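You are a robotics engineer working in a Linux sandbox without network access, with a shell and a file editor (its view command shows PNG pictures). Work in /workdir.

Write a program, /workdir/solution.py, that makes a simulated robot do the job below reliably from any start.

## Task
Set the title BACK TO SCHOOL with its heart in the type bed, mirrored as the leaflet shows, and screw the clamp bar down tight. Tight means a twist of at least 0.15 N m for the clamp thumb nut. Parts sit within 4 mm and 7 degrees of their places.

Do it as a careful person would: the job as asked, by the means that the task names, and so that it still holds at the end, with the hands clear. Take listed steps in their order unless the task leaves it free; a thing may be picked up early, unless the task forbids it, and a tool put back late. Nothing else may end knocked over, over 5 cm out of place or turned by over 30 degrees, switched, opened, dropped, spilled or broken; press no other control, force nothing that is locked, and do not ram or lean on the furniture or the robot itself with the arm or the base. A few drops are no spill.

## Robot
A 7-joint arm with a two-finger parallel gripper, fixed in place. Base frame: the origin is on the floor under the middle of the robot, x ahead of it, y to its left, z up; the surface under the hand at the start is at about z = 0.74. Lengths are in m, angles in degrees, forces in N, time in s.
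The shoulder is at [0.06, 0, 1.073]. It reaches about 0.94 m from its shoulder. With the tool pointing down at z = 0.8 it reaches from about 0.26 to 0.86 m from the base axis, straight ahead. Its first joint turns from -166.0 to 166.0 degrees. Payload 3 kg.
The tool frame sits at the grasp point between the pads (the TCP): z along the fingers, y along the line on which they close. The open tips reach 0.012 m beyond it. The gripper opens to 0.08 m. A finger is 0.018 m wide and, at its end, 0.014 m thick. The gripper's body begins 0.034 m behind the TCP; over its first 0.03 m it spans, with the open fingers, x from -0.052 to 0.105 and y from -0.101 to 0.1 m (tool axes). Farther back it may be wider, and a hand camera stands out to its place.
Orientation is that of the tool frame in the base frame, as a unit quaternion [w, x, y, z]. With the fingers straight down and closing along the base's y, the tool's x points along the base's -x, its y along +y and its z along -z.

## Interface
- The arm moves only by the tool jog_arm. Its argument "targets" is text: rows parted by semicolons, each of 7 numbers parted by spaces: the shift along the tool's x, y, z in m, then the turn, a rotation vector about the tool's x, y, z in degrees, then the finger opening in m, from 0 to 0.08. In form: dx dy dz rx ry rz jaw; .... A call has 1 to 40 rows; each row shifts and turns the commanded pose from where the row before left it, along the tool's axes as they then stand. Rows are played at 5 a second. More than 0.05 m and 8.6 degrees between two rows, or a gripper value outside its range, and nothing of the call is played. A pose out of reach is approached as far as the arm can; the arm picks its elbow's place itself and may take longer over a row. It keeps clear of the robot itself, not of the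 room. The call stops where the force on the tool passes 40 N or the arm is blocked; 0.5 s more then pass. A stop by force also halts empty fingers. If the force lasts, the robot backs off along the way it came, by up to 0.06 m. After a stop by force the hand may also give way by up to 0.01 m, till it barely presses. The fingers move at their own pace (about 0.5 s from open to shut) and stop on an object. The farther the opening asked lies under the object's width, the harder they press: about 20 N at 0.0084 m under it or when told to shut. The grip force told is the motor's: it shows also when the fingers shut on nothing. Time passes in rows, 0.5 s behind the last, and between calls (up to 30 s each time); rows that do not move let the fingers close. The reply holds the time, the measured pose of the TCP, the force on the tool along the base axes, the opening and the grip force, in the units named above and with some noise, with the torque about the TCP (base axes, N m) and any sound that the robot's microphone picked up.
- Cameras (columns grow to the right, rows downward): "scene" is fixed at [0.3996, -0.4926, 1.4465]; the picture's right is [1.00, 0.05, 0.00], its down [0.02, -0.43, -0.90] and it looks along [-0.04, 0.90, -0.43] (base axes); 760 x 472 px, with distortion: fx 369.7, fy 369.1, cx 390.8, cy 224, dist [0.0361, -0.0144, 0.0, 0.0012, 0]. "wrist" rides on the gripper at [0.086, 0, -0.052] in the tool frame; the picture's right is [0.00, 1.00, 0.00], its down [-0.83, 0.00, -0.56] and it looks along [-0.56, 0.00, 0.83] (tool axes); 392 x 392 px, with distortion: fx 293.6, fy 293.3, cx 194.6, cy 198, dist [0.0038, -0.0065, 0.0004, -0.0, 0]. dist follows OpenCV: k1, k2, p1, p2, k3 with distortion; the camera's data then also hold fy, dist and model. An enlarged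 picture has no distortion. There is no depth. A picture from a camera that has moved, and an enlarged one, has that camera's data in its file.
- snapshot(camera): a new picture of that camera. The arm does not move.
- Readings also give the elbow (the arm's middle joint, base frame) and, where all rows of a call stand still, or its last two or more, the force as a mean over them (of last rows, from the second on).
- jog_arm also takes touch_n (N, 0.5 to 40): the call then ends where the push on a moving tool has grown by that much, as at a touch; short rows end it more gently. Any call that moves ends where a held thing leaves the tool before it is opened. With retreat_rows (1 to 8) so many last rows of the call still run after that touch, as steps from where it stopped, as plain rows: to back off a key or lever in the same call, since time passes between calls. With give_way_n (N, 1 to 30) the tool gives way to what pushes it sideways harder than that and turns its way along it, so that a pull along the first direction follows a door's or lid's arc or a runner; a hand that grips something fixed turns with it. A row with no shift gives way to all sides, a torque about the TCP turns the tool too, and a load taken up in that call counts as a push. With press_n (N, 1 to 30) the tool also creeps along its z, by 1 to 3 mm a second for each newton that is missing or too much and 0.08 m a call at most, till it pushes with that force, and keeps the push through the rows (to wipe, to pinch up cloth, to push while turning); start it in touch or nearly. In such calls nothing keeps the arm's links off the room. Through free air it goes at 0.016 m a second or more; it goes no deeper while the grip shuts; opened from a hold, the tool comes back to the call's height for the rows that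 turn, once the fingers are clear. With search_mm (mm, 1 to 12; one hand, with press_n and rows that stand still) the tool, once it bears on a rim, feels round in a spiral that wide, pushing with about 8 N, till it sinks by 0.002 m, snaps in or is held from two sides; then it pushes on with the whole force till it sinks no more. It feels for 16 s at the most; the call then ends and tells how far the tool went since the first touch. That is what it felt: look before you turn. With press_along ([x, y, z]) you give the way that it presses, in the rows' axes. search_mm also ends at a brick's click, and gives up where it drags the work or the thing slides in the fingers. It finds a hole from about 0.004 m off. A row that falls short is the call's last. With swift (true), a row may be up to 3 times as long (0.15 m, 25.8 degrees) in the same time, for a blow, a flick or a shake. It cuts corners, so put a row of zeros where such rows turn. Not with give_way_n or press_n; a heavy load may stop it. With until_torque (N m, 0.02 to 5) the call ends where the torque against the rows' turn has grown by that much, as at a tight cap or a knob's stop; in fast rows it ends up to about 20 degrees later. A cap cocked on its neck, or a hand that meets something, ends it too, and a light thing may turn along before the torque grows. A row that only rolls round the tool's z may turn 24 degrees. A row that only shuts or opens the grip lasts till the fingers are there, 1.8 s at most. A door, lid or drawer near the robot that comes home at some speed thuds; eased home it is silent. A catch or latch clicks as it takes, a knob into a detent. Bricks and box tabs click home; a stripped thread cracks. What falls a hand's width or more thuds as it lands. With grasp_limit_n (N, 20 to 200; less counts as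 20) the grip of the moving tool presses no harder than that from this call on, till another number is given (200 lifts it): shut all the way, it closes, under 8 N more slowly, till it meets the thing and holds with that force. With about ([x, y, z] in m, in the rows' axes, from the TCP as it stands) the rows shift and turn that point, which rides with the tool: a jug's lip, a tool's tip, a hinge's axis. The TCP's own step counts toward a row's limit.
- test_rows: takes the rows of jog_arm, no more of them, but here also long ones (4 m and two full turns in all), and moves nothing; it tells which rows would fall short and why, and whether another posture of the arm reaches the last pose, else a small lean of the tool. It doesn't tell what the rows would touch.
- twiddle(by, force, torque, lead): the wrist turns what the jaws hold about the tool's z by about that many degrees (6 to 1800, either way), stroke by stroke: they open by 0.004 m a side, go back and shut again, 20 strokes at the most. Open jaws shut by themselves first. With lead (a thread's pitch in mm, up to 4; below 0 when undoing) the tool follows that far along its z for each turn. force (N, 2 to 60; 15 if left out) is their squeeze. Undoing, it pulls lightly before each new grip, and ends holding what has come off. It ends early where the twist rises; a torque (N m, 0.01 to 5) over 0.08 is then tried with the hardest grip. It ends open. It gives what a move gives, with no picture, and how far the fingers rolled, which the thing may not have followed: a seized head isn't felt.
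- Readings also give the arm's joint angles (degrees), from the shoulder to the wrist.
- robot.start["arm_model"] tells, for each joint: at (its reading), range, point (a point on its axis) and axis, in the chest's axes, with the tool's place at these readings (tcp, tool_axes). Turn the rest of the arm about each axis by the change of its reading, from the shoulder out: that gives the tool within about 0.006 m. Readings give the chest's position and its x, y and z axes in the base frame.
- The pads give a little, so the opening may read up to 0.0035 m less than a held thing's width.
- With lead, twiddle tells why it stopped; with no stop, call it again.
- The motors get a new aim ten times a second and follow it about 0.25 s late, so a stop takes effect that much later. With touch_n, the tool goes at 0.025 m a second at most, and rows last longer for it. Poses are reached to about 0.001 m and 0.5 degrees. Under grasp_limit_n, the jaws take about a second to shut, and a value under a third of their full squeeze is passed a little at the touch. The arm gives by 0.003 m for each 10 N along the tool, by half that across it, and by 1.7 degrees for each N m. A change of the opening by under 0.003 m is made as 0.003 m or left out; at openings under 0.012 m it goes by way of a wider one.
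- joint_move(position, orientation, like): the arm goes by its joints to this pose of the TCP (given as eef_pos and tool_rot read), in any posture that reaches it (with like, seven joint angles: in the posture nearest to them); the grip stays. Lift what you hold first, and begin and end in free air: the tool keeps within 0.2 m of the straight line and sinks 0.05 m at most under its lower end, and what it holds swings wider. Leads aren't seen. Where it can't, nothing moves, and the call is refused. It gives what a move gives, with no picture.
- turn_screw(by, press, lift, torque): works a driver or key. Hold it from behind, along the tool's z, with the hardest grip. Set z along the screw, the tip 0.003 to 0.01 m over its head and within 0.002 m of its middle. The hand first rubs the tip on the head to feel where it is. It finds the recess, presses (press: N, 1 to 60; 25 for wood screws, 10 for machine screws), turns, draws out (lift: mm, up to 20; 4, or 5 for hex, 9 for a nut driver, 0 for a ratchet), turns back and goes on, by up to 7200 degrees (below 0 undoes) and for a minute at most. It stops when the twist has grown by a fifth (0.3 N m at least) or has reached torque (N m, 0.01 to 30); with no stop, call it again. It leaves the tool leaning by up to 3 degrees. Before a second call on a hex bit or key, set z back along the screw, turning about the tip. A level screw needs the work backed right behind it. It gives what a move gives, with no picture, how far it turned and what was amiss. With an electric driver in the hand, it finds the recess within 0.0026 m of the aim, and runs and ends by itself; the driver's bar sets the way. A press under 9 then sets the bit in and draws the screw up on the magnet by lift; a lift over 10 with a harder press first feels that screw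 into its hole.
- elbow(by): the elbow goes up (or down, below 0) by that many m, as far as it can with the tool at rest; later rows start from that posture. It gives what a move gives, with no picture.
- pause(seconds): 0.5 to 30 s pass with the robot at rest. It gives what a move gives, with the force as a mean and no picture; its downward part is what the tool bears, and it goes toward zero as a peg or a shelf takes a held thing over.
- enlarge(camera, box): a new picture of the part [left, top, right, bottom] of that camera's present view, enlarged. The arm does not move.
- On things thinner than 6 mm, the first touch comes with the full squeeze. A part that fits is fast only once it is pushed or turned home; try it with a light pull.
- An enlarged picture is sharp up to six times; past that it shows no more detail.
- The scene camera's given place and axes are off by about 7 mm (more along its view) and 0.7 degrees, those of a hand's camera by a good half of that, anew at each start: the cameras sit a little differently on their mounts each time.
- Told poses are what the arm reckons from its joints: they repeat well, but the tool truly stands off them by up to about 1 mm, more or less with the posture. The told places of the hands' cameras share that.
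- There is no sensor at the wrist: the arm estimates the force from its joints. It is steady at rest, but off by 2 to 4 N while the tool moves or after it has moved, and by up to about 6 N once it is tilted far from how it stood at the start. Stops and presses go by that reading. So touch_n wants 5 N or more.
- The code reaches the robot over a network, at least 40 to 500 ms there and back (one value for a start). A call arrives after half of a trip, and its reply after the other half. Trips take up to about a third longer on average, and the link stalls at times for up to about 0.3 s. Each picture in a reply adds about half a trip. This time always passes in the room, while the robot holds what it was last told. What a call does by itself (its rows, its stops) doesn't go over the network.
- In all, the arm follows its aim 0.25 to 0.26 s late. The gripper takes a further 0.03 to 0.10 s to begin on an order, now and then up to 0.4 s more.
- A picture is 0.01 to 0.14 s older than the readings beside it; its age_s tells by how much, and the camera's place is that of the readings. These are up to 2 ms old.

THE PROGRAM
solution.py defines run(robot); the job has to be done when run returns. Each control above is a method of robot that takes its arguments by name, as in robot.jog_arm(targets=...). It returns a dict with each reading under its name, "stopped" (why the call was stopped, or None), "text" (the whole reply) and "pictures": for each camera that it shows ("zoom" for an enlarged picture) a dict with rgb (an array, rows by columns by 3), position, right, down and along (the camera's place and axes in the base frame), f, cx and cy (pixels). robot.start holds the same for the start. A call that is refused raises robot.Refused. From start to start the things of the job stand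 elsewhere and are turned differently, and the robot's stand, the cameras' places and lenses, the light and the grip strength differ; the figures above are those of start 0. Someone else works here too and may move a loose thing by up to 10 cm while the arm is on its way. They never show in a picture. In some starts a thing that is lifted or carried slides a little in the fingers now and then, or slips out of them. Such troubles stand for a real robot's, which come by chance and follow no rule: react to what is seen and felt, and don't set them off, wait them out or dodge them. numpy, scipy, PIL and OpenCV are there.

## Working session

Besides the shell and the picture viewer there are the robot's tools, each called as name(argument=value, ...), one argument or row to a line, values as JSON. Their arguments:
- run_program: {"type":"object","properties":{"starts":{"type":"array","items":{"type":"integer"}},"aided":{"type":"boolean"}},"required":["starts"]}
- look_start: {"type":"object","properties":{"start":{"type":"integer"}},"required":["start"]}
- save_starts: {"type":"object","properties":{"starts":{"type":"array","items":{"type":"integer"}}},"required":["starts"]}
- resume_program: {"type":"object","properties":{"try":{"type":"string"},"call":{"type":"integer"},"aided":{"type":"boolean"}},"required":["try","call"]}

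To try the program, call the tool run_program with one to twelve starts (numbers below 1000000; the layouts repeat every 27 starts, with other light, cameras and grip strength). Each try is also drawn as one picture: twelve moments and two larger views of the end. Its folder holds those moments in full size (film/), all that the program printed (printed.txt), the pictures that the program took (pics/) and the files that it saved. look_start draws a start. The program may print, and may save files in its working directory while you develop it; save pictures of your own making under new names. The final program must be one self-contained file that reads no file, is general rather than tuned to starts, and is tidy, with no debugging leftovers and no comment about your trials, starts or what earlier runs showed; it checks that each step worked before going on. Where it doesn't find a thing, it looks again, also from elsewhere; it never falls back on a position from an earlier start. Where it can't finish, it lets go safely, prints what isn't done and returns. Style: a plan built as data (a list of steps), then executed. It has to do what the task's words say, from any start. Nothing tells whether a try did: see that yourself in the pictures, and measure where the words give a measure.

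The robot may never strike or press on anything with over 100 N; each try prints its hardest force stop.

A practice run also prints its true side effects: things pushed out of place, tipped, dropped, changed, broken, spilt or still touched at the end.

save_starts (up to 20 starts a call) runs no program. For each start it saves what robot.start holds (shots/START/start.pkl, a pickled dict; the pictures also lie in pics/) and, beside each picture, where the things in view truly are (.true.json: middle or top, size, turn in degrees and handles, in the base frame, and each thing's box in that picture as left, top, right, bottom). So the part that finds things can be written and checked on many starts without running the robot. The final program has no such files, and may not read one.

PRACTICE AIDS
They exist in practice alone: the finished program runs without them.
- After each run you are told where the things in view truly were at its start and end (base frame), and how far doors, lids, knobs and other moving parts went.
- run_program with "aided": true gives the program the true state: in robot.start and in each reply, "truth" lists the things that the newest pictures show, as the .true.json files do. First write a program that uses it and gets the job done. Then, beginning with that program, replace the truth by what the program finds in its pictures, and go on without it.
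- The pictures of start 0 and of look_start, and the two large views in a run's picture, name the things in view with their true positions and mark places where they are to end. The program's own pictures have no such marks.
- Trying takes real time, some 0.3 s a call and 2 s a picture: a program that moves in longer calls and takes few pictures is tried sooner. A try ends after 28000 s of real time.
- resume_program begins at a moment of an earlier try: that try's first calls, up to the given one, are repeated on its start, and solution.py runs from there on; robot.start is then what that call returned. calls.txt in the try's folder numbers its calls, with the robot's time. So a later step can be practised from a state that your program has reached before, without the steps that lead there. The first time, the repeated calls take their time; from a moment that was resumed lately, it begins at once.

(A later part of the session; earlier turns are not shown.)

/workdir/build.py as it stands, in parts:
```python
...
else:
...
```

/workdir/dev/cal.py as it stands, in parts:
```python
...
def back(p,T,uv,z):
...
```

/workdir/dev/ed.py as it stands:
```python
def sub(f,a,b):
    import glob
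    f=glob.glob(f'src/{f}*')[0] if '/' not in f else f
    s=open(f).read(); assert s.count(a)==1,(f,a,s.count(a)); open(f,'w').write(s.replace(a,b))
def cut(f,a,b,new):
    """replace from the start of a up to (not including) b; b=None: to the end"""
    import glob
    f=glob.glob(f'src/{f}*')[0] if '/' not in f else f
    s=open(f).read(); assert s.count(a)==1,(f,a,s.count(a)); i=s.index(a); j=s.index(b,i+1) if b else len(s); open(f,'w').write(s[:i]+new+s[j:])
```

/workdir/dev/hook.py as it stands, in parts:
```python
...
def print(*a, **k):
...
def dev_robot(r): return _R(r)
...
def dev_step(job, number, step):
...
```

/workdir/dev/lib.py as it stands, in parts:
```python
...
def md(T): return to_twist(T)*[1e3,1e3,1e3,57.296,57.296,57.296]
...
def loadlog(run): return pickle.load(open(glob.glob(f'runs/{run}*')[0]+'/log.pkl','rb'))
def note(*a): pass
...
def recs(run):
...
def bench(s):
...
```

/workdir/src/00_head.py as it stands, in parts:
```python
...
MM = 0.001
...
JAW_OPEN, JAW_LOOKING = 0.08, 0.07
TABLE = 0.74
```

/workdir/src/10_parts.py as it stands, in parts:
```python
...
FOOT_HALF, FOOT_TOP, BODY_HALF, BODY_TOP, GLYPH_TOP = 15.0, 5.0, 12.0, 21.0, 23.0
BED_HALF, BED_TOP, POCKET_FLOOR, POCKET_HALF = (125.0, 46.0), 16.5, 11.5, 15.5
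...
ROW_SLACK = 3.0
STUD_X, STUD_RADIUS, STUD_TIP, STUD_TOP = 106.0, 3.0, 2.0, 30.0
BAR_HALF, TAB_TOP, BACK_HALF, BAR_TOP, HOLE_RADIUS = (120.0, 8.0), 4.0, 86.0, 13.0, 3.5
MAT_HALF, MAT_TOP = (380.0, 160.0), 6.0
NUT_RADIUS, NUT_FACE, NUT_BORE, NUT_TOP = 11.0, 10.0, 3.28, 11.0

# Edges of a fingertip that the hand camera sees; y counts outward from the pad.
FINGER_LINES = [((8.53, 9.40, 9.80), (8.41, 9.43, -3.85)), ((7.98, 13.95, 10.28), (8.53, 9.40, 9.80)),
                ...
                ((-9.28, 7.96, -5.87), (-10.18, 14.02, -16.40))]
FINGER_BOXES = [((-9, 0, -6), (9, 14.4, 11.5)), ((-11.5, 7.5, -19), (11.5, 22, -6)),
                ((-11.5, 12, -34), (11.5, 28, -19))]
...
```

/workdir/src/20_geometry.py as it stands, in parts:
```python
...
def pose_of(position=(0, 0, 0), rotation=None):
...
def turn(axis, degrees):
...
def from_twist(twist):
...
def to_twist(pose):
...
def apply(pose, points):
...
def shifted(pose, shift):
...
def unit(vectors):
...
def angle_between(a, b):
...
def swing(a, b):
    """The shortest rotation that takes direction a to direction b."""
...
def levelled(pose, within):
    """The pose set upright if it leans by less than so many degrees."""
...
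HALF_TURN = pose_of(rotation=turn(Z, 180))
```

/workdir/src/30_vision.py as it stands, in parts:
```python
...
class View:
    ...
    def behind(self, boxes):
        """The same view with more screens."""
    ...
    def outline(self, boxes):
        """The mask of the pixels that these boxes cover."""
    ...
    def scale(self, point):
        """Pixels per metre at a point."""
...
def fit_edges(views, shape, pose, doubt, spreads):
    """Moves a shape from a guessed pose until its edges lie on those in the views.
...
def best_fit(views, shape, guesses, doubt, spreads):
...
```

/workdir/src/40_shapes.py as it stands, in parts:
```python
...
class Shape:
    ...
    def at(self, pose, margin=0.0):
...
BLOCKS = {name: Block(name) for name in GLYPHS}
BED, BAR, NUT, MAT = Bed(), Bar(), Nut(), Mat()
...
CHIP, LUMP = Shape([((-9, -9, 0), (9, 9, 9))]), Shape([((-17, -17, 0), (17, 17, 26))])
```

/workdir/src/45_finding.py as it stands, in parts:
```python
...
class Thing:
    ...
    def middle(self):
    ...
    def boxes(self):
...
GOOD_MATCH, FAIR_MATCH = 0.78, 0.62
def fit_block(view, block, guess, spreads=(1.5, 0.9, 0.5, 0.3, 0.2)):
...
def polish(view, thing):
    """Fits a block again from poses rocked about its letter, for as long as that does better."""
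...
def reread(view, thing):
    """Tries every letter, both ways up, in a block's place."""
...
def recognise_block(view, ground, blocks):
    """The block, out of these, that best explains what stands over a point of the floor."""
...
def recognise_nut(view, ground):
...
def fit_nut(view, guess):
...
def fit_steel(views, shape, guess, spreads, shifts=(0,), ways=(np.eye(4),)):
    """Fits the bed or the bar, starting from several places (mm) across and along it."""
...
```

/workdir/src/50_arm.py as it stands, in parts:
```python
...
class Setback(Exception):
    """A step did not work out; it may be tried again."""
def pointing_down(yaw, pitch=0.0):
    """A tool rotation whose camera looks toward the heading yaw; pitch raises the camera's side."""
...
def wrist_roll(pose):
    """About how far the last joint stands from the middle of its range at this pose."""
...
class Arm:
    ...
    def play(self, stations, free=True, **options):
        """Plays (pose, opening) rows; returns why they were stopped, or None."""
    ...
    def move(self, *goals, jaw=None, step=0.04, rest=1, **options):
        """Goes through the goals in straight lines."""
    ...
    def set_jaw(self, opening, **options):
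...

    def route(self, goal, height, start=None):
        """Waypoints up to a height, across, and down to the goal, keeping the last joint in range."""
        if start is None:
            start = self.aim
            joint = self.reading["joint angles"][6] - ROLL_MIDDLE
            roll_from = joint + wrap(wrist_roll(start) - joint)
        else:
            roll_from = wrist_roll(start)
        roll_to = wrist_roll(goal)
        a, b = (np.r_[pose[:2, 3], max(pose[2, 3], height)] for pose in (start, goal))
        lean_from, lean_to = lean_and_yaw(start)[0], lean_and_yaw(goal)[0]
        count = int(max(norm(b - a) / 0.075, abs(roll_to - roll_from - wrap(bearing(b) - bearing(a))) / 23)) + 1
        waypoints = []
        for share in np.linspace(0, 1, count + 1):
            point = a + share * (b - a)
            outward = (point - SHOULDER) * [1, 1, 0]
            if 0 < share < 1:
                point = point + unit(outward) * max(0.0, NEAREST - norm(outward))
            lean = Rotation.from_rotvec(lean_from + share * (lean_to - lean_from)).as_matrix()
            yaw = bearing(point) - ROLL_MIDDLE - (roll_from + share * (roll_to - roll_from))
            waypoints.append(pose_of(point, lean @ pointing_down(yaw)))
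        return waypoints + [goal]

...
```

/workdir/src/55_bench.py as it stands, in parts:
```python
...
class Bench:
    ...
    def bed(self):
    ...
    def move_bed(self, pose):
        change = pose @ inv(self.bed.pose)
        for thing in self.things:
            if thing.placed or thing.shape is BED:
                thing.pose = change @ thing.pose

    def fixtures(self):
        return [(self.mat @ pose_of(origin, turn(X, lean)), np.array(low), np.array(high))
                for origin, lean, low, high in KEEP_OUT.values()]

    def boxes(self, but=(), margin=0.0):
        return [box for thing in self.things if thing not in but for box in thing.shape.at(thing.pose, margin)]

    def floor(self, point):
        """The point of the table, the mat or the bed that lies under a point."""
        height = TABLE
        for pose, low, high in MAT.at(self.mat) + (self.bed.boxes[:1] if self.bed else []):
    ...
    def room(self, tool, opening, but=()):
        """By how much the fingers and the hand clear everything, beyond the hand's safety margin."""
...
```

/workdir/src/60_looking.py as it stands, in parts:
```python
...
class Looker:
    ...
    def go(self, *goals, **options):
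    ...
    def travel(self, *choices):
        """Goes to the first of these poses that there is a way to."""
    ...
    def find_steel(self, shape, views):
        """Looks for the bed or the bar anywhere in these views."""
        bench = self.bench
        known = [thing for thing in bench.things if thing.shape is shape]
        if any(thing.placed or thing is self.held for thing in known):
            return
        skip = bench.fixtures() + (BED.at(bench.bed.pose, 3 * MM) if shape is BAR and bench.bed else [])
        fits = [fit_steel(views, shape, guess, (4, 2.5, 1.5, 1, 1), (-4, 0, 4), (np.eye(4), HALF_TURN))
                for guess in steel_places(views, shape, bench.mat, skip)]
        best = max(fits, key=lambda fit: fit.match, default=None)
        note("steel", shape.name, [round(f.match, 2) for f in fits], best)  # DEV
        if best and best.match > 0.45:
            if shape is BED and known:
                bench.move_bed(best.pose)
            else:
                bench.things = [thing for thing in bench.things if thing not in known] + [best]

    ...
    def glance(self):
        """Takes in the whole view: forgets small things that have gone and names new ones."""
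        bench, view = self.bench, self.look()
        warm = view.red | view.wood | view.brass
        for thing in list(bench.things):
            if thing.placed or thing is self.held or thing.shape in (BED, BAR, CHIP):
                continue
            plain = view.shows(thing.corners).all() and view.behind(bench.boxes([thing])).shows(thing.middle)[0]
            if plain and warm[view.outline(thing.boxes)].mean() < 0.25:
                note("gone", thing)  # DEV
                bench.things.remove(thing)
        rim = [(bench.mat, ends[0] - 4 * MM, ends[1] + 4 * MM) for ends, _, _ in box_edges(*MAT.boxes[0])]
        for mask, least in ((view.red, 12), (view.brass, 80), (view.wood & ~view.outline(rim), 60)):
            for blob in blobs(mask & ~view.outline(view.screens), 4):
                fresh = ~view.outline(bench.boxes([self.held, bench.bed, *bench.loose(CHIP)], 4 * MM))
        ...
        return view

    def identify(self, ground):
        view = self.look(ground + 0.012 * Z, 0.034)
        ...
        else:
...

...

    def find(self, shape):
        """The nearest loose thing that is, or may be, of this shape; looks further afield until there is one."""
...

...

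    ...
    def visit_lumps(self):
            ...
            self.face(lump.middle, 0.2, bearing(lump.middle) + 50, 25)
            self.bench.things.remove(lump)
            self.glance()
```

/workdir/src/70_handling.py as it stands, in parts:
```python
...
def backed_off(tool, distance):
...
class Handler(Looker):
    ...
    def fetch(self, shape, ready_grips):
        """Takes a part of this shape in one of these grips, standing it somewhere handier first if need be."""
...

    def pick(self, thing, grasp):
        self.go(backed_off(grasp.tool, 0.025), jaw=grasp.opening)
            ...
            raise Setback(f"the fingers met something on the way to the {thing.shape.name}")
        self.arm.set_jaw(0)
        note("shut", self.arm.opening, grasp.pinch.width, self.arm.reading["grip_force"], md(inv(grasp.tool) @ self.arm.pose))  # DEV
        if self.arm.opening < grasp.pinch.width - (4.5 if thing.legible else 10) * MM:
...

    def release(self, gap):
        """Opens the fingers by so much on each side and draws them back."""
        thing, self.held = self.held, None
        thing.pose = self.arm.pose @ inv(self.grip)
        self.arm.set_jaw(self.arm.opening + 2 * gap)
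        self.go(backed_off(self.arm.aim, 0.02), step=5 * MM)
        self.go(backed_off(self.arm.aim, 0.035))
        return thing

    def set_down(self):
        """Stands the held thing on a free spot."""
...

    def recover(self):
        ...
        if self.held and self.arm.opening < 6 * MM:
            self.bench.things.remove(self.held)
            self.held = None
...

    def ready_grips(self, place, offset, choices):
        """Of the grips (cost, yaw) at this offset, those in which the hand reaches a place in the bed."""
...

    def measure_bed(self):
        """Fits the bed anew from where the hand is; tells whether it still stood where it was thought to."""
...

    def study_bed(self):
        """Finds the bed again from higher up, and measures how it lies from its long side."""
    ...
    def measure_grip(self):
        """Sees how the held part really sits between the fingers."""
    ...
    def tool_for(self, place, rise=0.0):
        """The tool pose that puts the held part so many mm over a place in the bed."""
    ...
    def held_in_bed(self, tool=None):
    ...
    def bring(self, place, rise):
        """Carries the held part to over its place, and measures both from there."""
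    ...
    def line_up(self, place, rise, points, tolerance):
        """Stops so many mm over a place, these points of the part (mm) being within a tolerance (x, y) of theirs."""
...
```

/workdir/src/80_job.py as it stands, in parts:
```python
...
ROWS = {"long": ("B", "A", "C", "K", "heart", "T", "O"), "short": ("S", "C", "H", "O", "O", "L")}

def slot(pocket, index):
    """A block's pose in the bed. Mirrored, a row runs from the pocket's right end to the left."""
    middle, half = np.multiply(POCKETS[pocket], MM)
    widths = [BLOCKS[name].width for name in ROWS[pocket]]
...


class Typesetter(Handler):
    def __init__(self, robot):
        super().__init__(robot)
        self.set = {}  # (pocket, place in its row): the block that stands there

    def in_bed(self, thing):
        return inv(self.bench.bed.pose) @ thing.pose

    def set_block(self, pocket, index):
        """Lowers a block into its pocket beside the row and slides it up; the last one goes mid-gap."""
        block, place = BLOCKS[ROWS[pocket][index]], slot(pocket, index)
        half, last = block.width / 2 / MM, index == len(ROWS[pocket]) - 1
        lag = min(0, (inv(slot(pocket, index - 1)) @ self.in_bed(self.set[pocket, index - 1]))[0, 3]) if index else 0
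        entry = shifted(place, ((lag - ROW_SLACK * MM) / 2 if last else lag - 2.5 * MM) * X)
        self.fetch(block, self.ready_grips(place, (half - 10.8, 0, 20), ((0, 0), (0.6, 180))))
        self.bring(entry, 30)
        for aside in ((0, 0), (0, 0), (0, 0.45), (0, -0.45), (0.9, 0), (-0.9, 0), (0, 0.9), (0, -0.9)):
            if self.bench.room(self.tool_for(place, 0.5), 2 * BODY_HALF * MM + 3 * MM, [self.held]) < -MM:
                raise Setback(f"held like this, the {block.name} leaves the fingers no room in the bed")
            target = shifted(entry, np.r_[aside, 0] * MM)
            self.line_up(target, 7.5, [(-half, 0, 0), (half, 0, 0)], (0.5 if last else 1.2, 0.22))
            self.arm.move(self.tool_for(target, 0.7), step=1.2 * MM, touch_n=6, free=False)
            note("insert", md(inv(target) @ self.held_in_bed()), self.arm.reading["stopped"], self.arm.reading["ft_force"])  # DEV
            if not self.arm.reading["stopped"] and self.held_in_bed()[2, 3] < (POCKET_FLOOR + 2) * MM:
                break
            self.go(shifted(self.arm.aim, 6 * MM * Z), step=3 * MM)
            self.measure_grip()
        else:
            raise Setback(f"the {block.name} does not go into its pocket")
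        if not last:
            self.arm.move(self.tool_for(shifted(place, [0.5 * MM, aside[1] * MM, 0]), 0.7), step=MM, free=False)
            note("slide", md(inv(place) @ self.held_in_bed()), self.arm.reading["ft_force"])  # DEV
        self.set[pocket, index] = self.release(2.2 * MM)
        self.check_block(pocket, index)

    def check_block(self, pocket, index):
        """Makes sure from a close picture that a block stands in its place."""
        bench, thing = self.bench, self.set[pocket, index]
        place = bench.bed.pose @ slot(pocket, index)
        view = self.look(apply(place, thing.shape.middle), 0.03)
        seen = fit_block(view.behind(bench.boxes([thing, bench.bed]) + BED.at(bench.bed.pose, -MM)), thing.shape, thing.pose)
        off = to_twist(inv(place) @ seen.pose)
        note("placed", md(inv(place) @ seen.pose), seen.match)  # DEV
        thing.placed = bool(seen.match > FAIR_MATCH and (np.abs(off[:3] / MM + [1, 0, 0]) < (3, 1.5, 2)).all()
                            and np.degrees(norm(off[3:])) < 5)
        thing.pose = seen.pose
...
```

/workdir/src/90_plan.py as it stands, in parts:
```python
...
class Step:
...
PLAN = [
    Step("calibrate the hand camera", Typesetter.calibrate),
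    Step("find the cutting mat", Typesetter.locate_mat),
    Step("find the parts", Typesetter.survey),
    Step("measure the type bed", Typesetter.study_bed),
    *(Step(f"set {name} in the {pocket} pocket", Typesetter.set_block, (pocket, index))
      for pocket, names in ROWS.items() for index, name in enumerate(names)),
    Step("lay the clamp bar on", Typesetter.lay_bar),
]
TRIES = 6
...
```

```bash
cd /workdir && cut -c1-330 runs/019_start2/notes.txt
```

```text
#568 ===== 20 nut robot 0s real 239s
#572 jaw 0.027 0.15 -0.17 [-0.67  0.18 39.7 ] [-2.4, -0.7, -1.6] -0.13 0.0274 0 [] [131.0]
#576 jaw 0.027 0.15 -0.1 [ 0.03 -0.52 39.7 ] [-1.9, 0.6, -1.0] -0.12 0.0274 0 [] [131.0]
#580 jaw 0.027 0.22 -0.22 [-0.27 -0.32 40.06] [-2.4, -0.1, -3.5] -0.13 0.0274 0.2 [] [131.0]
#584 stopped: stopped in row 10: the torque grew by the amount asked; the commanded pose is now the measured one
#584 jaw 0.027 0.22 -0.24 [-0.07 -0.72 37.55] [-0.9, -1.6, -0.3] -0.11 0.0274 0.1 [] [131.0]
#588 jaw 0.027 0.3 -0.16 [-0.47  0.78 40.31] [-0.9, 0.5, -2.3] -0.12 0.0274 0.1 [] [131.0]
#592 jaw 0.027 0.3 -0.06 [ 0.23 -0.12 40.57] [-3.9, 0.0, -1.1] -0.08 0.0274 0.1 [] [131.0]
#596 jaw 0.027 0.4 -0.19 [-0.17  0.18 40.32] [-0.8, -0.6, -2.0] -0.27 0.0274 0.1 [] [131.0]
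#600 jaw 0.027 0.55 -0.12 [-0.77  0.38 40.72] [-2.6, -1.9, -3.4] 0.02 0.0274 0.1 [] [131.0]
#604 stopped: stopped in row 2: the torque grew by the amount asked; the commanded pose is now the measured one
#604 jaw 0 0.15 -0.08 [  0.74   0.78 -35.47] [-1.0, -0.5, -1.0] -0.2 0.0211 25.5 [] [131.0]
#608 stopped: stopped in row 3: the torque grew by the amount asked; the commanded pose is now the measured one
#608 jaw 0 0.15 -0.17 [  0.54   0.68 -25.88] [-3.1, 0.8, -1.9] -0.18 0.0207 24.8 [] [131.0]
#612 stopped: stopped in row 2: the torque grew by the amount asked; the commanded pose is now the measured one
#612 jaw 0 0.22 -0.12 [  0.83   0.78 -36.91] [-2.7, 2.1, -0.1] -0.26 0.0213 24.9 [] [131.0]
#616 jaw 0 0.22 -0.09 [-0.16  0.18 39.7 ] [-3.5, -1.2, -0.4] 0 0.0211 25.1 [] [131.0]
#620 stopped: stopped in row 3: the torque grew by the amount asked; the commanded pose is now the measured one
#620 jaw 0 0.3 -0.21 [  0.93   0.98 -24.38] [-3.4, -0.7, -2.2] -0.45 0.0207 25.1 [] [131.0]
#624 stopped: stopped in row 4: the torque grew by the amount asked; the commanded pose is now the measured one
#624 jaw 0 0.3 -0.17 [  1.73   0.98 -20.82] [-0.4, -2.0, -1.8] -0.08 0.0209 24.9 [] [131.0]
#628 stopped: stopped in row 3: the torque grew by the amount asked; the commanded pose is now the measured one
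#628 jaw 0 0.4 -0.32 [  0.84   1.38 -25.05] [-0.1, -2.3, -2.2] -0.3 0.0207 24.8 [] [131.0]
#632 jaw 0 0.55 -0.16 [-0.06  0.18 39.44] [-3.8, -0.5, -1.2] -0.04 0.0211 24.9 [] [130.0]
#636 undone [  0.03   1.68 -24.64] [-5.9, 1.8, -0.7] -0.3 0.0207 24.9 [] [131.0]
#637 stopped: the twist at the wrist rose to the torque asked for
#637 tw {'by': 55, 'lead': 1.0, 'torque': 0.2} {} [0.43 1.18 7.98] [-2.3, 1.5, -1.5] -0.05 0.033 0.1 [] [130.0]
#641 undone [ -0.37   1.58 -24.89] [-7.8, -1.2, -0.4] -0.27 0.0207 25.2 [] [131.0]
#642 tw {'by': 55, 'lead': 1.0, 'torque': 0.3, 'force': 25} {} [ 1.33  1.28 -7.27] [-1.1, 1.4, -1.2] -0.21 0.0332 0 [] [130.0]
#646 undone [  0.14   1.58 -24.54] [-6.7, 2.0, -1.4] -0.3 0.0207 25.5 [] [130.0]
#647 tw {'by': 55, 'lead': 1.0, 'torque': 0.6, 'force': 60} {} [ 0.33  0.78 30.01] [0.9, 0.0, -0.2] 0.07 0.033 0.1 [] [130.0]
#650 limit [-0.16  1.08  0.28] [-6.2, 0.7, -3.3] -0.31 0.0209 24.9 [] [130.0]
#651 ===== 21 None robot 1082s real 457s
#651 PRINT The title is set and clamped.
```

```bash
cd /workdir && python3 - <<'E'
exec(open('dev/lib.py').read())
R=recs('019')
for n in (637,642,647): print(n,[l for l in R[n][2]['text'].splitlines() if not l.startswith(('eef','tool','ft_','joint','elbow','chest','mean','truth'))], R[n-1][2]['clock'])
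for r in ('006','007','009_start21','009_start22','009_start24'):
    try: print(r,max(p['last']['grip_force'] for p in loadlog(r)))
    except Exception as e: print(r,e)
E
grep -h -o "grip_force[^,]*" runs/00*/printed.txt | sort | uniq -c | sort -k3 -n | tail -8
cat > dev/x4.py <<'E'

def _nut(self, side):
    arm = self.arm
    self.go(backed_off(arm.aim, 0.05))
    self.set["nut"] = [t for t in self.bench.things if t.shape is NUT]
    self.bench.things.remove(min(self.set.pop("nut"), key=lambda t: t.middle[1]))
    place = pose_of(np.multiply((side * STUD_X, 0, BED_TOP + TAB_TOP), MM))
    self.fetch(NUT, [(0, pose_of(15 * MM * Z, pointing_down(0)))])
    look = min((place @ pose_of(rotation=turn(Z, a)) for a in (0, 180)), key=lambda p: abs(wrist_roll(self.tool_for(p))))
    self.bring(look, 40)
    self.line_up(look, 13, [(0, 0, 0)], (0.4, 0.4))
    mid = self.bench.bed.pose @ look @ pose_of(14.5 * MM * Z, pointing_down(0))
    spin = lambda a: pose_of(rotation=turn(Z, a))
    def st(*t):
        r = arm.reading; note(*t, md(inv(mid) @ arm.pose)[[0, 1, 2, 5]], r["ft_force"], r["clock"], r.get("fingers rolled"), r.get("strokes"), [(t["foot_top_z"][0], t["yaw"]) for t in r["truth"] if "nut" in t["name"] and t["centre"][1] > .1])
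    def tw(**k):
        r = self.robot.twiddle(**k); arm.reading = r; arm.aim = arm.pose; arm.jaw = arm.opening; st("tw", k["torque"])
    def pic():
        v = arm.look(apply(self.bench.bed.pose @ place, 0.008 * Z), 0.025); t = fit_nut(v, self.bench.bed.pose @ shifted(place, 0.003 * Z)); note("nut", md(inv(self.bench.bed.pose @ place) @ t.pose), t.match)
    arm.move(self.tool_for(look, 3), step=0.8 * MM, touch_n=5, free=False); st("touch"); pic()
    arm.play([(arm.aim @ spin(a), 0) for a in (-19, -38, -38)], free=False); st("back")
    arm.play([(arm.aim @ spin(a), 0) for a in (19, 38, 57, 76, 76)], press_n=5); st("fwd")
    arm.set_jaw(0.028); self.held = None
    arm.move(mid, touch_n=8, free=False); pic()
    def strokes(n):
        arm.move(mid, free=False, jaw=0.027)
        arm.play(([(mid @ spin(a), 0.027) for a in (0, -20, -40)] + [(mid @ spin(a), 0) for a in (-40, -20, 0, 20, 40)] + [(mid @ spin(a), 0.027) for a in (40, 20)]) * n + [(mid, 0.027)] * 2, free=False); st("strokes", n); pic()
    strokes(3)
    for k in range(12):
        arm.move(mid @ spin(-15), free=False); tw(by=40, lead=1.0, torque=0.16, force=60)
    for k in range(8): strokes(3)
    for tq in (.16, .16, .16, .2, .2, .2, .24, .24, .28, .28):
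        arm.move(mid @ spin(-15), free=False); tw(by=40, lead=1.0, torque=tq, force=60)
    for tq in (.16, .16, .2, .2, .24, .24):
        arm.move(mid @ spin(-15), free=False); tw(by=40, lead=1.0, torque=tq)
PLAN.extend([Step("nut", _nut, (-1,))] * 4); TRIES = 1
E
python3 build.py resume=019:21 extra=dev/x4.py
```

```text
637 ['clock: 1044.4', 'opening: 0.033', 'grip_force: 0.1', 'fingers rolled: 29.0', 'strokes: 2', 'stopped: the twist at the wrist rose to the torque asked for'] 1032.1
642 ['clock: 1064.2', 'opening: 0.0332', 'grip_force: 0.0', 'fingers rolled: 55.0', 'strokes: 2'] 1050.2
647 ['clock: 1076.8', 'opening: 0.033', 'grip_force: 0.1', 'fingers rolled: 55.0', 'strokes: 1'] 1070.4
006 32.2
007 23.1
009_start21 24.2
009_start22 24.9
009_start24 19.5
      1 grip_force'
      2 grip_force: 0.1
runs/019_start2 call 651
1709 lines
```

resume_program(
  try="runs/019_start2",
  call=651,
  aided=true,
)

```text
start 2: the program ran to its end; ended at 1496 s after 106 calls; force stops 1, the hardest at 40 N; side effects: none; picture: runs/020_start2/film.png
truly, at the start (base frame, m): steel type bed middle [0.575, 0.05, 0.761], turned -90.0 degrees; letter b type block middle [0.74, -0.054, 0.758], turned 58.0 degrees; letter a type block middle [0.492, -0.155, 0.756], turned -120.0 degrees; letter c type block middle [0.719, -0.178, 0.758], turned -98.0 degrees; letter k type block middle [0.489, 0.133, 0.755], turned 113.0 degrees; heart type block middle [0.668, -0.303, 0.758], turned 163.0 degrees; letter t type block middle [0.511, -0.344, 0.755], turned -24.0 degrees; letter o type block middle [0.435, 0.386, 0.752], turned 164.0 degrees; letter s type block middle [0.652, -0.173, 0.758], turned -94.0 degrees; letter c type block middle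 [0.377, 0.228, 0.752], turned -48.0 degrees; letter h type block middle [0.67, -0.254, 0.758], turned -97.0 degrees; letter o type block middle [0.491, 0.179, 0.755], turned 138.0 degrees; letter o type block middle [0.624, -0.232, 0.758], turned 127.0 degrees; letter l type block middle [0.707, 0.27, 0.758], turned 117.0 degrees; black clamp bar middle [0.67, 0.05, 0.759], turned -90.0 degrees; clamp thumb nut middle [0.728, 0.143, 0.751], turned -115.0 degrees
truly, at the end (base frame, m): steel type bed middle [0.574, 0.05, 0.761], turned -90.0 degrees; letter b type block middle [0.596, -0.01, 0.769], turned -90.0 degrees; letter a type block middle [0.596, 0.009, 0.769], turned -90.0 degrees; letter c type block middle [0.553, 0.02, 0.769], turned -90.0 degrees; letter k type block middle [0.595, 0.046, 0.769], turned -90.0 degrees; heart type block middle [0.595, 0.067, 0.769], turned -90.0 degrees; letter t type block middle [0.595, 0.087, 0.769], turned -90.0 degrees; letter o type block middle [0.553, 0.058, 0.769], turned 90.0 degrees; letter s type block middle [0.553, 0.003, 0.769], turned -90.0 degrees; letter c type block middle [0.595, 0.028, 0.769], turned -90.0 degrees; letter h type block middle [0.553, 0.038, 0.769], turned -90.0 degrees; letter o type block middle [0.553, 0.077, 0.769], turned 90.0 degrees; letter o type block middle [0.595, 0.106, 0.769], turned -90.0 degrees; letter l type block middle [0.553, 0.095, 0.769], turned -90.0 degrees; black clamp bar middle [0.574, 0.051, 0.769], turned -90.0 degrees; clamp thumb nut middle [0.574, 0.156, 0.772], turned -145.0 degrees
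The title is set and clamped.
```

```bash
cd /workdir && cut -c1-150 runs/020_start2/notes.txt | sed 's/the twist at the wrist//'
```

```text
#652 ===== 21 nut robot 0s real 228s
#654 grasp True [-0. -0. 15.] [ 0.  0. -1.] 0.034 0.603
#657 examine nut@[729.7 143.9 752.3] yaw 0.0 tilt 0.2 m 0.88 [ -2.76   1.64  -0.68   0.36   0.47 150.02]
#658 grasp True [ 0.  0. 15.] [-0. -0. -1.] 0.034 0.6053
#661 shut 0.0207 0.022 24.8 [-0.23 -0.73 -0.32  0.04  0.24 -0.27]
#665 bed [ 1.35  0.02 -0.58  0.   -0.02 -0.25] 0.8724
#666 in hand [ 0.45  0.06 -0.49  0.5   0.33  0.14] 0.7597 0.0207
#667 settle 0 [-0.15  0.3  -0.43 -0.17 -0.01 -0.11] 0.8743
#668 stopped: stopped in row 10: the force on the tool changed by as much as was asked; the commanded pose now lies on the row's line, as far along as
#668 touch [ 0.3   0.27 -7.73  0.03] [-2.5, 2.4, -1.3] 1105 None None [(0.773, -133.0)]
#669 nut [-1.46 -0.11  5.94  0.1  -0.02  0.  ] 0.8662
#670 back [ -0.13  -0.17  -8.12 -37.67] [-0.8, -0.4, -0.5] 1106 None None [(0.773, -128.0)]
#671 fwd [-0.23  0.63 -7.62 38.27] [-4.9, -1.0, 4.6] 1108 None None [(0.773, 156.0)]
#674 nut [-3.92  0.19  4.4   0.06  1.28  0.  ] 0.8241
#676 strokes 3 [ 0.62 -0.32  1.88 -0.13] [-1.5, 0.6, -2.9] 1122 None None [(0.772, -74.0)]
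#677 nut [ 0.53 -2.09  5.88  0.03 -0.71  0.  ] 0.8754
#679 tw 0.16 [ 0.65  3.21  1.62 36.48] [-3.0, 0.5, -0.9] 1138 40 2 [(0.772, -127.0)]
#681 tw 0.16 [ 0.23  1.52 -0.88 25.35] [-2.3, 1.1, 0.0] 1145 40 1 [(0.772, -164.0)]
#683 tw 0.16 [ 0.74  1.71  0.41 24.87] [-2.9, 1.2, -0.7] 1153 40 1 [(0.772, 156.0)]
#685 tw 0.16 [ 0.23  2.02 -0.58 24.94] [-3.2, 0.6, -1.3] 1160 40 1 [(0.772, 115.0)]
#687 tw 0.16 [ 1.03  2.11 -0.49 24.93] [-1.5, -0.2, -2.6] 1167 40 1 [(0.772, 77.0)]
#689 tw 0.16 [-0.57  1.52 -0.58 24.87] [-1.4, 0.8, -1.5] 1175 40 1 [(0.771, 38.0)]
#691 tw 0.16 [ 0.23  0.82 -0.08 25.03] [-1.9, -0.1, -2.6] 1182 40 1 [(0.771, -3.0)]
#693 tw 0.16 [ 0.43  1.52 -0.58 25.19] [-1.3, 0.3, -0.9] 1189 40 1 [(0.771, -42.0)]
#695 tw 0.16 [-0.06  1.12  0.12 24.87] [-1.2, -1.3, -0.9] 1196 40 1 [(0.771, -82.0)]
#697 tw 0.16 [ 0.73  1.62 -1.19 24.93] [-2.2, 2.1, 0.2] 1204 40 1 [(0.771, -122.0)]
#699 tw 0.16 [ 0.44  1.11  0.11 25.03] [-2.4, 0.5, -1.4] 1211 40 1 [(0.771, -161.0)]
#701 tw 0.16 [ 0.33  1.52 -0.28 25.03] [-1.2, -0.3, -1.7] 1219 40 1 [(0.771, 159.0)]
#703 strokes 3 [-0.07 -0.58 -0.29  0.19] [-1.8, -2.2, -3.3] 1230 None None [(0.77, -69.0)]
#704 nut [-0.74 -1.72  3.66 -0.13 -0.35  0.  ] 0.8363
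#706 strokes 3 [ 0.46  0.13  0.09 -0.29] [-4.0, 0.0, 0.4] 1240 None None [(0.77, 79.0)]
#707 nut [-0.05 -2.23  3.27  0.24 -0.68 -0.  ] 0.8719
#709 strokes 3 [ 0.48 -0.5  -0.   -0.13] [-3.8, -0.4, 0.1] 1251 None None [(0.769, -82.0)]
#710 nut [ 0.57 -2.27  3.21 -0.06 -0.99  0.  ] 0.8655
#712 strokes 3 [-0.36 -0.53 -0.07 -0.13] [-3.1, -0.6, -2.5] 1262 None None [(0.768, 59.0)]
#713 nut [ 0.58 -2.46  2.53 -0.05 -0.97  0.  ] 0.8641
#715 stopped: stopped in row 24: the force on the tool passed its limit at 40 N (the readings are from after the stop); the commanded pose is now the 
#715 strokes 3 [  0.34   2.08  -0.01 -40.59] [-6.1, -2.8, -1.6] 1270 None None [(0.768, -88.0)]
#716 nut [-7.32 -8.05 -3.58 -2.32  2.64  0.  ] 0.8065
#718 strokes 3 [-0.59 -2.38  0.04  0.19] [-5.3, -0.9, 0.0] 1282 None None [(0.768, 141.0)]
#719 nut [ 0.13 -1.58  1.54  0.1  -0.85 -0.  ] 0.87
#721 strokes 3 [-0.63 -1.01 -0.11  0.19] [-2.0, 0.2, -0.9] 1293 None None [(0.767, -48.0)]
#722 nut [-0.21 -1.27  0.96  0.31 -0.6  -0.  ] 0.8707
#724 strokes 3 [-0.21 -0.97  0.42  0.19] [-1.6, -1.2, -1.3] 1304 None None [(0.767, -142.0)]
#725 nut [-0.18 -1.11  0.83  0.08 -0.76  0.  ] 0.8778
#727 stopped:  rose to the torque asked for
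#727 tw 0.16 [0.57 1.27 0.26 9.77] [-3.6, 1.2, -1.0] 1318 21 2 [(0.767, -142.0)]
#729 stopped:  rose to the torque asked for
#729 tw 0.16 [ 0.06  1.47 -0.14  8.06] [-2.2, 0.3, -1.4] 1332 21 2 [(0.767, -142.0)]
#731 stopped:  rose to the torque asked for
#731 tw 0.16 [-0.33  1.87  0.07  8.3 ] [-4.2, -0.4, -0.8] 1346 22 2 [(0.767, -143.0)]
#733 stopped:  rose to the torque asked for
#733 tw 0.2 [-0.63  1.97  0.07 11.15] [-2.2, 0.8, -3.0] 1361 22 2 [(0.767, -143.0)]
#735 tw 0.2 [ 0.07  1.57  0.26 26.11] [-2.4, -0.5, -1.8] 1376 40 2 [(0.767, -143.0)]
#737 stopped:  rose to the torque asked for
#737 tw 0.2 [ 0.96  1.87 -0.44 10.01] [-2.4, -0.6, -2.9] 1391 21 2 [(0.767, -143.0)]
#739 stopped:  rose to the torque asked for
#739 tw 0.24 [ 0.67  2.27  0.26 10.74] [-2.4, -1.4, -0.9] 1406 22 2 [(0.767, -143.0)]
#741 stopped:  rose to the torque asked for
#741 tw 0.24 [-0.13  2.27 -0.04 11.06] [-1.9, -0.5, 0.2] 1420 22 2 [(0.767, -143.0)]
#743 tw 0.28 [ 0.16  1.07 -0.14 24.78] [-2.1, -0.4, -1.6] 1428 40 1 [(0.767, -144.0)]
#745 tw 0.28 [ 0.26  1.87 -0.64 25.03] [-1.8, 0.6, -1.0] 1436 40 1 [(0.767, -144.0)]
#747 stopped:  rose to the torque asked for
#747 tw 0.16 [-0.34  1.97 -0.53 10.99] [-2.2, 0.1, -2.1] 1450 22 2 [(0.767, -144.0)]
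#749 stopped:  rose to the torque asked for
#749 tw 0.16 [-0.33  1.97 -0.23  9.85] [-2.1, -1.2, -0.5] 1464 22 2 [(0.767, -144.0)]
#751 tw 0.2 [ 1.07  2.27 -0.34 24.93] [-1.8, -1.6, -0.4] 1471 40 1 [(0.767, -144.0)]
#753 tw 0.2 [ 0.66  2.17 -0.74 24.87] [-2.5, 0.7, -0.7] 1480 40 1 [(0.767, -144.0)]
#755 tw 0.24 [ 0.56  1.97 -0.84 25.03] [-1.3, -0.6, -2.6] 1488 40 1 [(0.767, -144.0)]
#757 tw 0.24 [ 0.17  1.57  0.06 25.03] [-1.7, 1.0, -0.8] 1496 40 1 [(0.767, -145.0)]
#757 ===== 22 None robot 1495s real 888s
#757 PRINT The title is set and clamped.
```

```bash
cd /workdir
python3 - <<'E'
exec(open('dev/ed.py').read())
sub('10','(9, 14.4, 11.5))','(9, 14.4, FINGERTIP))')
sub('10','# Edges of a fingertip','FINGERTIP = 12.0\n# Edges of a fingertip')
sub('10','NUT_RADIUS, NUT_FACE','THREAD_PITCH, THREAD_LENGTH = 1.0, 6.0\nNUT_RADIUS, NUT_FACE')
# bench
sub('55','''                thing.pose = change @ thing.pose
''','''                thing.pose = change @ thing.pose
        self.things = [thing for thing in self.things
                       if thing.placed or not any(other.placed for other in self.standing_with(thing))]

    def standing_with(self, thing):
        """The other small things that are thought to stand in the same spot."""
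        return [other for other in self.things if other is not thing and norm(other.middle - thing.middle) < 0.013
                and not {thing.shape, other.shape} & {BED, BAR}]

    def forget(self, *gone):
        self.things = [thing for thing in self.things if thing not in gone]
''')
cut('60','    def identify(self, ground):','    def find(self, shape):','''    def close_up(self, point, thing=None):
        """An enlarged picture of what stands at a point, with the blocks and nuts around it screened off."""
        around = [other for other in self.bench.things if isinstance(other.shape, (Block, Nut))
                  and other not in (thing, self.held) and norm(other.middle - point) > 0.013]
        return self.look(point, 0.032).behind([box for other in around for box in other.boxes])

    def identify(self, ground):
        view = self.close_up(ground + 0.012 * Z)
        over = view.outline(LUMP.at(pose_of(ground))) & ~view.outline(view.screens)
        if view.brass[over].sum() > 80 * (view.scale(ground) * MM) ** 2 > 2 * view.red[over].sum():
            thing = recognise_nut(view, ground)
        else:
            thing = recognise_block(view, ground, BLOCKS.values())
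        note("identify", thing)  # DEV
        if thing.match > FAIR_MATCH and norm(thing.middle - ground) < 0.04:
            return thing
        return Thing(LUMP, pose_of(ground), 0.0, legible=False)

    def add(self, new):
        """Enters a thing in place of what was thought to stand there."""
        same = [thing for thing in self.bench.standing_with(new) if thing is not self.held]
        if not any(thing.placed for thing in same) and not (same and new.shape is CHIP):
            self.bench.forget(*same)
            self.bench.things.append(new)

    def examine(self, thing):
        """Measures a thing from close by; tells whether it is still there."""
        wide = self.glance()
        if thing not in self.bench.things:
            return False
        if thing.shape is BAR:
            seen = max((fit_steel([wide], BAR, shifted(thing.pose, rise * MM * Z), (3, 2, 1, 0.5, 0.3), (-4, 0, 4))
                        for rise in (-6, 0, 6)), key=lambda fit: fit.match)
        else:
            view, ground = self.close_up(thing.middle, thing), self.bench.floor(thing.middle)
            if thing.shape is NUT:
                seen = max(fit_nut(view, thing.pose), recognise_nut(view, ground), key=lambda fit: fit.match)
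            else:
                seen = polish(view, fit_block(view, thing.shape, thing.pose))
                if seen.match < GOOD_MATCH or not thing.legible:
                    seen = max(seen, recognise_block(view, ground, BLOCKS.values()), key=lambda fit: fit.match)
                seen = reread(view, seen)
        note("examine", seen, md(inv(thing.pose) @ seen.pose))  # DEV
        if seen.match < FAIR_MATCH:
            self.bench.forget(thing)
            return False
        thing.shape, thing.pose, thing.legible = seen.shape, levelled(seen.pose, 1.2), seen.legible
        return True

''')
sub('60','''                note("gone", thing)  # DEV
                bench.things.remove(thing)''','''                note("gone", thing)  # DEV
                bench.forget(thing)''')
sub('60','''                bench.things = [thing for thing in bench.things if thing not in known] + [best]''','''                bench.forget(*known)
                bench.things.append(best)''')
sub('60','self.bench.things.remove(lump)','self.bench.forget(lump)')
sub('70','self.bench.things.remove(self.held)','self.bench.forget(self.held)')
sub('70','''    def ready_grips(self''','''    def stand_clear(self):
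        """Leaves the hand empty, open and well above the work."""
        if self.held:
            self.arm.move(shifted(self.arm.aim, (TABLE - self.arm.aim[2, 3]) * Z), step=3 * MM, touch_n=7)
            self.release(4 * MM)
        self.go(shifted(self.arm.aim, max(0.0, TABLE + 0.18 - self.arm.aim[2, 3]) * Z))
        self.arm.set_jaw(JAW_OPEN)

    def ready_grips(self''')
sub('50','''    def route(self''','''    def strokes(self, middle, count, opening):
        """Turns what stands between the fingers clockwise, stroke by stroke, about a tool pose."""
        def roll(jaw, *angles):
            return [(middle @ pose_of(rotation=turn(Z, angle)), jaw) for angle in angles]

        end, part = STROKE / 2, STROKE / 6
        stroke = roll(0, -end, -part, part, end, end) + roll(opening, end, part, -part, -end, -end)
        return self.move(stroke[0][0], jaw=opening, free=False) or self.play(stroke * count, free=False)

    def twist(self, torque):
        """Turns what stands between the fingers on a little; tells whether it resisted with this torque."""
        self.reading = self.robot.twiddle(by=40, force=60, torque=torque, lead=THREAD_PITCH)
        self.aim, self.jaw = self.pose, self.opening
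        return "torque" in (self.reading["stopped"] or "")

    def route(self''')
sub('00','TABLE = 0.74','STROKE = 66.0\nTABLE = 0.74')
cut('80','    def in_bed(self',None,'''    def in_bed(self, thing):
        return inv(self.bench.bed.pose) @ thing.pose

    def set_block(self, pocket, index):
        """Lowers a block into its pocket beside the row and slides it up; the last one goes mid-gap."""
        block, place = BLOCKS[ROWS[pocket][index]], slot(pocket, index)
        half, last = block.width / 2 / MM, index == len(ROWS[pocket]) - 1
        lag = min(0, (inv(slot(pocket, index - 1)) @ self.in_bed(self.set[pocket, index - 1]))[0, 3]) if index else 0
        entry = shifted(place, ((lag - ROW_SLACK * MM) / 2 if last else lag - 2.5 * MM) * X)
        self.fetch(block, self.ready_grips(place, (half - 10.8, 0, 20), ((0, 0), (0.6, 180))))
        self.bring(entry, 30)
        for aside in ((0, 0), (0, 0), (0, 0.45), (0, -0.45), (0.9, 0), (-0.9, 0), (0, 0.9), (0, -0.9)):
            if self.bench.room(self.tool_for(place, 0.5), 2 * BODY_HALF * MM + 3 * MM, [self.held]) < -MM:
                raise Setback(f"held like this, the {block.name} leaves the fingers no room in the bed")
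            target = shifted(entry, np.r_[aside, 0] * MM)
            self.line_up(target, 7.5, [(-half, 0, 0), (half, 0, 0)], (0.5 if last else 1.2, 0.22))
            if self.lower(target, 0.7) < 2:
                break
            self.go(shifted(self.arm.aim, 6 * MM * Z), step=3 * MM)
            self.measure_grip()
        else:
            raise Setback(f"the {block.name} does not go into its pocket")
        if not last:
            self.arm.move(self.tool_for(shifted(place, [0.5 * MM, aside[1] * MM, 0]), 0.7), step=MM, free=False)
            note("slide", md(inv(place) @ self.held_in_bed()), self.arm.reading["ft_force"])  # DEV
        self.set[pocket, index] = self.release(2.2 * MM)
        if not self.block_in_place(pocket, index, self.look(self.set[pocket, index].middle, 0.03)):
            raise Setback(f"the {block.name} does not stand in its place")

    def block_in_place(self, pocket, index, view):
        bench, thing = self.bench, self.set[pocket, index]
        view = view.behind(bench.boxes([thing, bench.bed]) + BED.at(bench.bed.pose, -MM))
        pose, support = fit_edges([view], thing.shape, thing.pose, (4, 4, 3, 4, 4, 4), (1.5, 0.9, 0.5, 0.3, 0.2))
        off = to_twist(inv(bench.bed.pose @ slot(pocket, index)) @ pose)
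        note("placed", thing.shape.name, md(from_twist(off)), support)  # DEV
        thing.pose = pose
        thing.placed = bool(support > 0.6 and (np.abs(off[:3] / MM + [1, 0, 0]) < (3.5, 2.5, 3)).all()
                            and np.degrees(norm(off[3:])) < 6)
        return thing.placed

    def read_rows(self):
        """Looks at the whole title from above; returns the slots whose block is not in its place."""
        self.study_bed()
        wrong = []
        for pocket, names in ROWS.items():
            for group in (range(3), range(3, len(names))):
                view = self.look([self.set[pocket, index].middle for index in group], 0.022)
                wrong += [(pocket, index) for index in group if not self.block_in_place(pocket, index, view)]
        return wrong

    def proofread(self):
        for pocket, index in self.read_rows():
            self.set_block(pocket, index)

    def lay_bar(self):
        """Brings the bar down between the rows on to the tips of the studs, and lets it slide home."""
        self.fetch(BAR, [(0, pose_of(np.multiply((22, 0, BAR_TOP - 7 + FINGERTIP), MM), pointing_down(180)))])
        place = self.handiest(pose_of(BED_TOP * MM * Z), self.grip)
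        self.bring(place @ pose_of([8 * MM, 24 * MM, 0]), 30)
        self.go(self.tool_for(place, 30))
        self.line_up(place, 21, [(-STUD_X, 0, 0), (STUD_X, 0, 0)], (0.35, 0.35))
        self.lower(place, POCKET_FLOOR + GLYPH_TOP + 0.5 + FINGERTIP - self.grip[2, 3] / MM - BED_TOP)
        bar = self.set["bar"] = self.release(3 * MM)
        for _ in range(4):
            offsets = self.bar_offsets()
            if bar.placed:
                return
            if np.abs(offsets[:, :2]).max() > 5:
                break
            self.ease_bar_end(1 if offsets[1, 2] > offsets[0, 2] else -1)
        raise Setback("the bar does not sit on its studs")

    def bar_offsets(self):
        """Looks at the bar; returns how far (mm) each of its holes is from its seat on a stud."""
        bench, bar = self.bench, self.set["bar"]
        view = self.look().behind(bench.boxes([bench.bed, bar]))
        seats = np.array([(-STUD_X, 0, BED_TOP), (STUD_X, 0, BED_TOP)]) * MM
        ends = [seats + np.outer(rises, MM * Z) for rises in itertools.product((0, STUD_TOP - BED_TOP), repeat=2)]
        guesses = [bench.bed.pose @ pose_of((a + b) / 2, swing(X, b - a)) for a, b in ends]
        bar.pose, support = best_fit([view], BAR, guesses, (4, 3, 4, 1, 2, 2), (2, 1.2, 0.7, 0.4, 0.3))
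        offsets = (apply(self.in_bed(bar), seats * X) - seats) / MM
        note("bar", offsets.ravel(), support)  # DEV
        bar.placed = bool(support > 0.55 and np.abs(offsets).max() < 3.5)
        return offsets if support > 0.55 else np.full((2, 3), np.inf)

    def ease_bar_end(self, side):
        """Takes the bar by an end that rests on top of its stud, and feels for the hole."""
        bar, grip = self.set["bar"], pose_of(np.multiply((side * 79, 0, 4 + FINGERTIP), MM))
        tool = min((bar.pose @ grip @ pose_of(rotation=pointing_down(yaw)) for yaw in (0, 180)),
                   key=lambda pose: abs(wrist_roll(pose)))
        self.travel(backed_off(tool, 0.04))
        self.reach_in(tool, 2 * BAR_HALF[1] * MM + 0.01)
        self.arm.set_jaw(0)
        self.arm.move(rest=3, press_n=8, search_mm=3)
        note("search", self.arm.reading["text"][-300:])  # DEV
        self.open_and_leave(3 * MM)

    def nut_seat(self, side):
        return self.handiest(pose_of(np.multiply((side * STUD_X, 0, BED_TOP + TAB_TOP), MM)), NUT_GRIP)

    def start_nut(self, side):
        """Sets a nut on a stud, turns it back to find the thread and starts it under a light push."""
        seat = self.nut_seat(side)
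        self.fetch(NUT, [(0, NUT_GRIP)])
        self.bring(seat, 35)
        for aside in ((0, 0), (1.2, 0), (-1.2, 0), (0, 1.2), (0, -1.2)):
            target = shifted(seat, np.r_[aside, 0] * MM)
            self.line_up(target, 13, [(0, 0, 0)], (0.4, 0.4))
            if self.lower(target, THREAD_LENGTH - 1) < THREAD_LENGTH + 1.8:
                break
        else:
            raise Setback("the nut does not go on its stud")
        self.go(self.arm.aim @ pose_of(rotation=turn(Z, -STROKE / 2)), free=False)
        self.arm.move(self.arm.aim @ pose_of(rotation=turn(Z, STROKE)), press_n=5)
        self.set["nut", side] = self.release(3 * MM)
        if self.nut_height(side) is None:
            raise Setback("the nut has not stayed on its stud")

    def nut_height(self, side):
        """How many mm a nut stands over the bar, or None if it is not on its stud."""
        nut, seat = self.set["nut", side], self.bench.bed.pose @ self.nut_seat(side)
        view = self.look(apply(seat, NUT.middle), 0.025)
        seen = max((fit_nut(view, seat @ pose_of(rise * MM * Z)) for rise in (0, 3, 6)), key=lambda fit: fit.match)
        off, eye = apply(inv(seat), [seen.pose[:3, 3], view.eye]) / MM
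        ray = unit(eye - off)
        off -= ray * (off[:2] @ ray[:2]) / (ray[:2] @ ray[:2] + 0.1)  # depth is the least sure part of a fit
        note("nut", md(inv(seat) @ seen.pose), off, seen.match)  # DEV
        nut.pose = seen.pose
        nut.placed = bool(seen.match > FAIR_MATCH and norm(off[:2]) < 3.5
                          and angle_between(seen.pose[:3, 2], seat[:3, 2]) < 7)
        return off[2] if nut.placed else None

    def tighten_nut(self, side):
        """Runs a nut down in strokes that clear the bar, until it holds the twist; then leans on it once more."""
        if not self.set["nut", side].placed:
            self.start_nut(side)
        bed, grip, opening = self.bench.bed, self.nut_seat(side) @ NUT_GRIP, (2 * NUT_RADIUS + 6) * MM
        self.travel(backed_off(bed.pose @ grip, 0.055))
        for visit in range(20):
            height = self.nut_height(side) if self.measure_bed() else None
            if height is None:
                raise Setback("the nut is not under the hand")
            if not visit:
                self.reach_in(bed.pose @ grip, opening + 4 * MM)
            tight = height < 1.0 and self.arm.twist(TIGHT)
            count = 2 if tight else int(np.clip(height / THREAD_PITCH * 360 / STROKE + 2, 4, 12))
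            if self.arm.strokes(bed.pose @ grip, count, opening):
                self.open_and_leave(3 * MM)
                raise Setback("the fingers met something while turning the nut")
            self.go(bed.pose @ grip @ pose_of(rotation=turn(Z, -15)), free=False)
            if tight:
                return self.open_and_leave(2 * MM)
        self.open_and_leave(2 * MM)
        raise Setback("the nut does not come tight")

    def inspect(self):
        wrong = [ROWS[pocket][index] for pocket, index in self.read_rows()]
        self.bar_offsets()
        wrong += ["bar"] * (not self.set["bar"].placed)
        wrong += ["nut" for height in map(self.nut_height, STUDS.values()) if height is None or height > 3]
        if wrong:
            raise Setback("out of place: " + ", ".join(wrong))
''')
sub('80','''

def slot(''','''STUDS = {"right": 1, "left": -1}
TIGHT = 0.16  # N m
NUT_GRIP = pose_of((2.5 + FINGERTIP) * MM * Z, pointing_down(0))


def slot(''')
sub('80',"self.set = {}  # (pocket, place in its row): the block that stands there","self.set = {}  # the parts that have been put in the bed, by their places")
cut('70','    def pick(self, thing, grasp):','        self.arm.set_jaw(0)\n','''    def reach_in(self, tool, opening):
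        """Slides the open fingers down around something, stopping at a touch."""
        self.go(backed_off(tool, 0.03), jaw=opening)
        self.arm.move(tool, step=4 * MM, touch_n=8)
        if to_twist(inv(self.arm.pose) @ tool)[2] > 2 * MM:
            self.go(backed_off(tool, 0.06))
            raise Setback("the fingers met something on their way in")

    def open_and_leave(self, gap):
        """Opens the fingers by so much on each side and draws them back."""
        self.arm.set_jaw(self.arm.opening + 2 * gap)
        self.go(backed_off(self.arm.aim, 0.02), step=5 * MM, rest=0)
        self.go(backed_off(self.arm.aim, 0.035))

    def pick(self, thing, grasp):
        self.reach_in(grasp.tool, grasp.opening)
''')
cut('70','    def release(self, gap):','    def set_down','''    def release(self, gap):
        thing, self.held = self.held, None
        thing.pose = self.arm.pose @ inv(self.grip)
        self.open_and_leave(gap)
        return thing

''')
sub('70','''    def measure_bed(self):''','''    def handiest(self, place, grip):
        """A place in the bed or its half turn, whichever leaves the wrist more room."""
        return min(place, place @ HALF_TURN, key=lambda pose: abs(wrist_roll(self.bench.bed.pose @ pose @ grip)))

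    def measure_bed(self):''')
open('src/70_handling.py','a').write('')
s=open('src/70_handling.py').read().rstrip('\n')+'''

    def lower(self, place, rise):
        """Lowers the held part to so many mm over its place, or to a touch; returns how high it then is."""
        self.arm.move(self.tool_for(place, rise), step=1.2 * MM, touch_n=6, free=False)
        note("lower", rise, md(inv(place) @ self.held_in_bed()), self.arm.reading["ft_force"])  # DEV
        if self.arm.opening < 6 * MM:
            raise Setback(f"the {self.held.shape.name} has slipped out")
        return (inv(place) @ self.held_in_bed())[2, 3] / MM


'''
open('src/70_handling.py','w').write(s)
cut('90','    Step("lay the clamp',None,'''    Step("proofread the title", Typesetter.proofread),
    Step("lay the clamp bar on", Typesetter.lay_bar),
    *(Step(f"{verb} the {name} nut", action, (side,)) for name, side in STUDS.items()
      for verb, action in (("start", Typesetter.start_nut), ("tighten", Typesetter.tighten_nut))),
    Step("inspect the work", Typesetter.inspect),
]
RECOVER = Step("empty the hand", Typesetter.recover)
STAND_CLEAR = Step("take the hand away", Typesetter.stand_clear)
TRIES = 6


def attempt(job, step):
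    try:
        step.action(job, *step.arguments)
        return True
    except (Setback, job.robot.Refused) as trouble:
        print(f"{step.title}: {trouble}")
        return False


def achieve(job, step):
    for _ in range(TRIES):
        if attempt(job, step):
            return True
        attempt(job, RECOVER)
    return False


def run(robot):
    robot = dev_robot(robot)  # DEV
    job = Typesetter(robot)
    for number, step in enumerate(PLAN):
        if dev_step(job, number, step): continue  # DEV
        if not achieve(job, step):
            print("Not done:", "; ".join(left.title for left in PLAN[number:]))
            break
    else:
        print("The title is set and clamped.")
    dev_step(job, len(PLAN), None)  # DEV
    attempt(job, STAND_CLEAR)
''')
E
python3 build.py
```

```text
1852 lines
```

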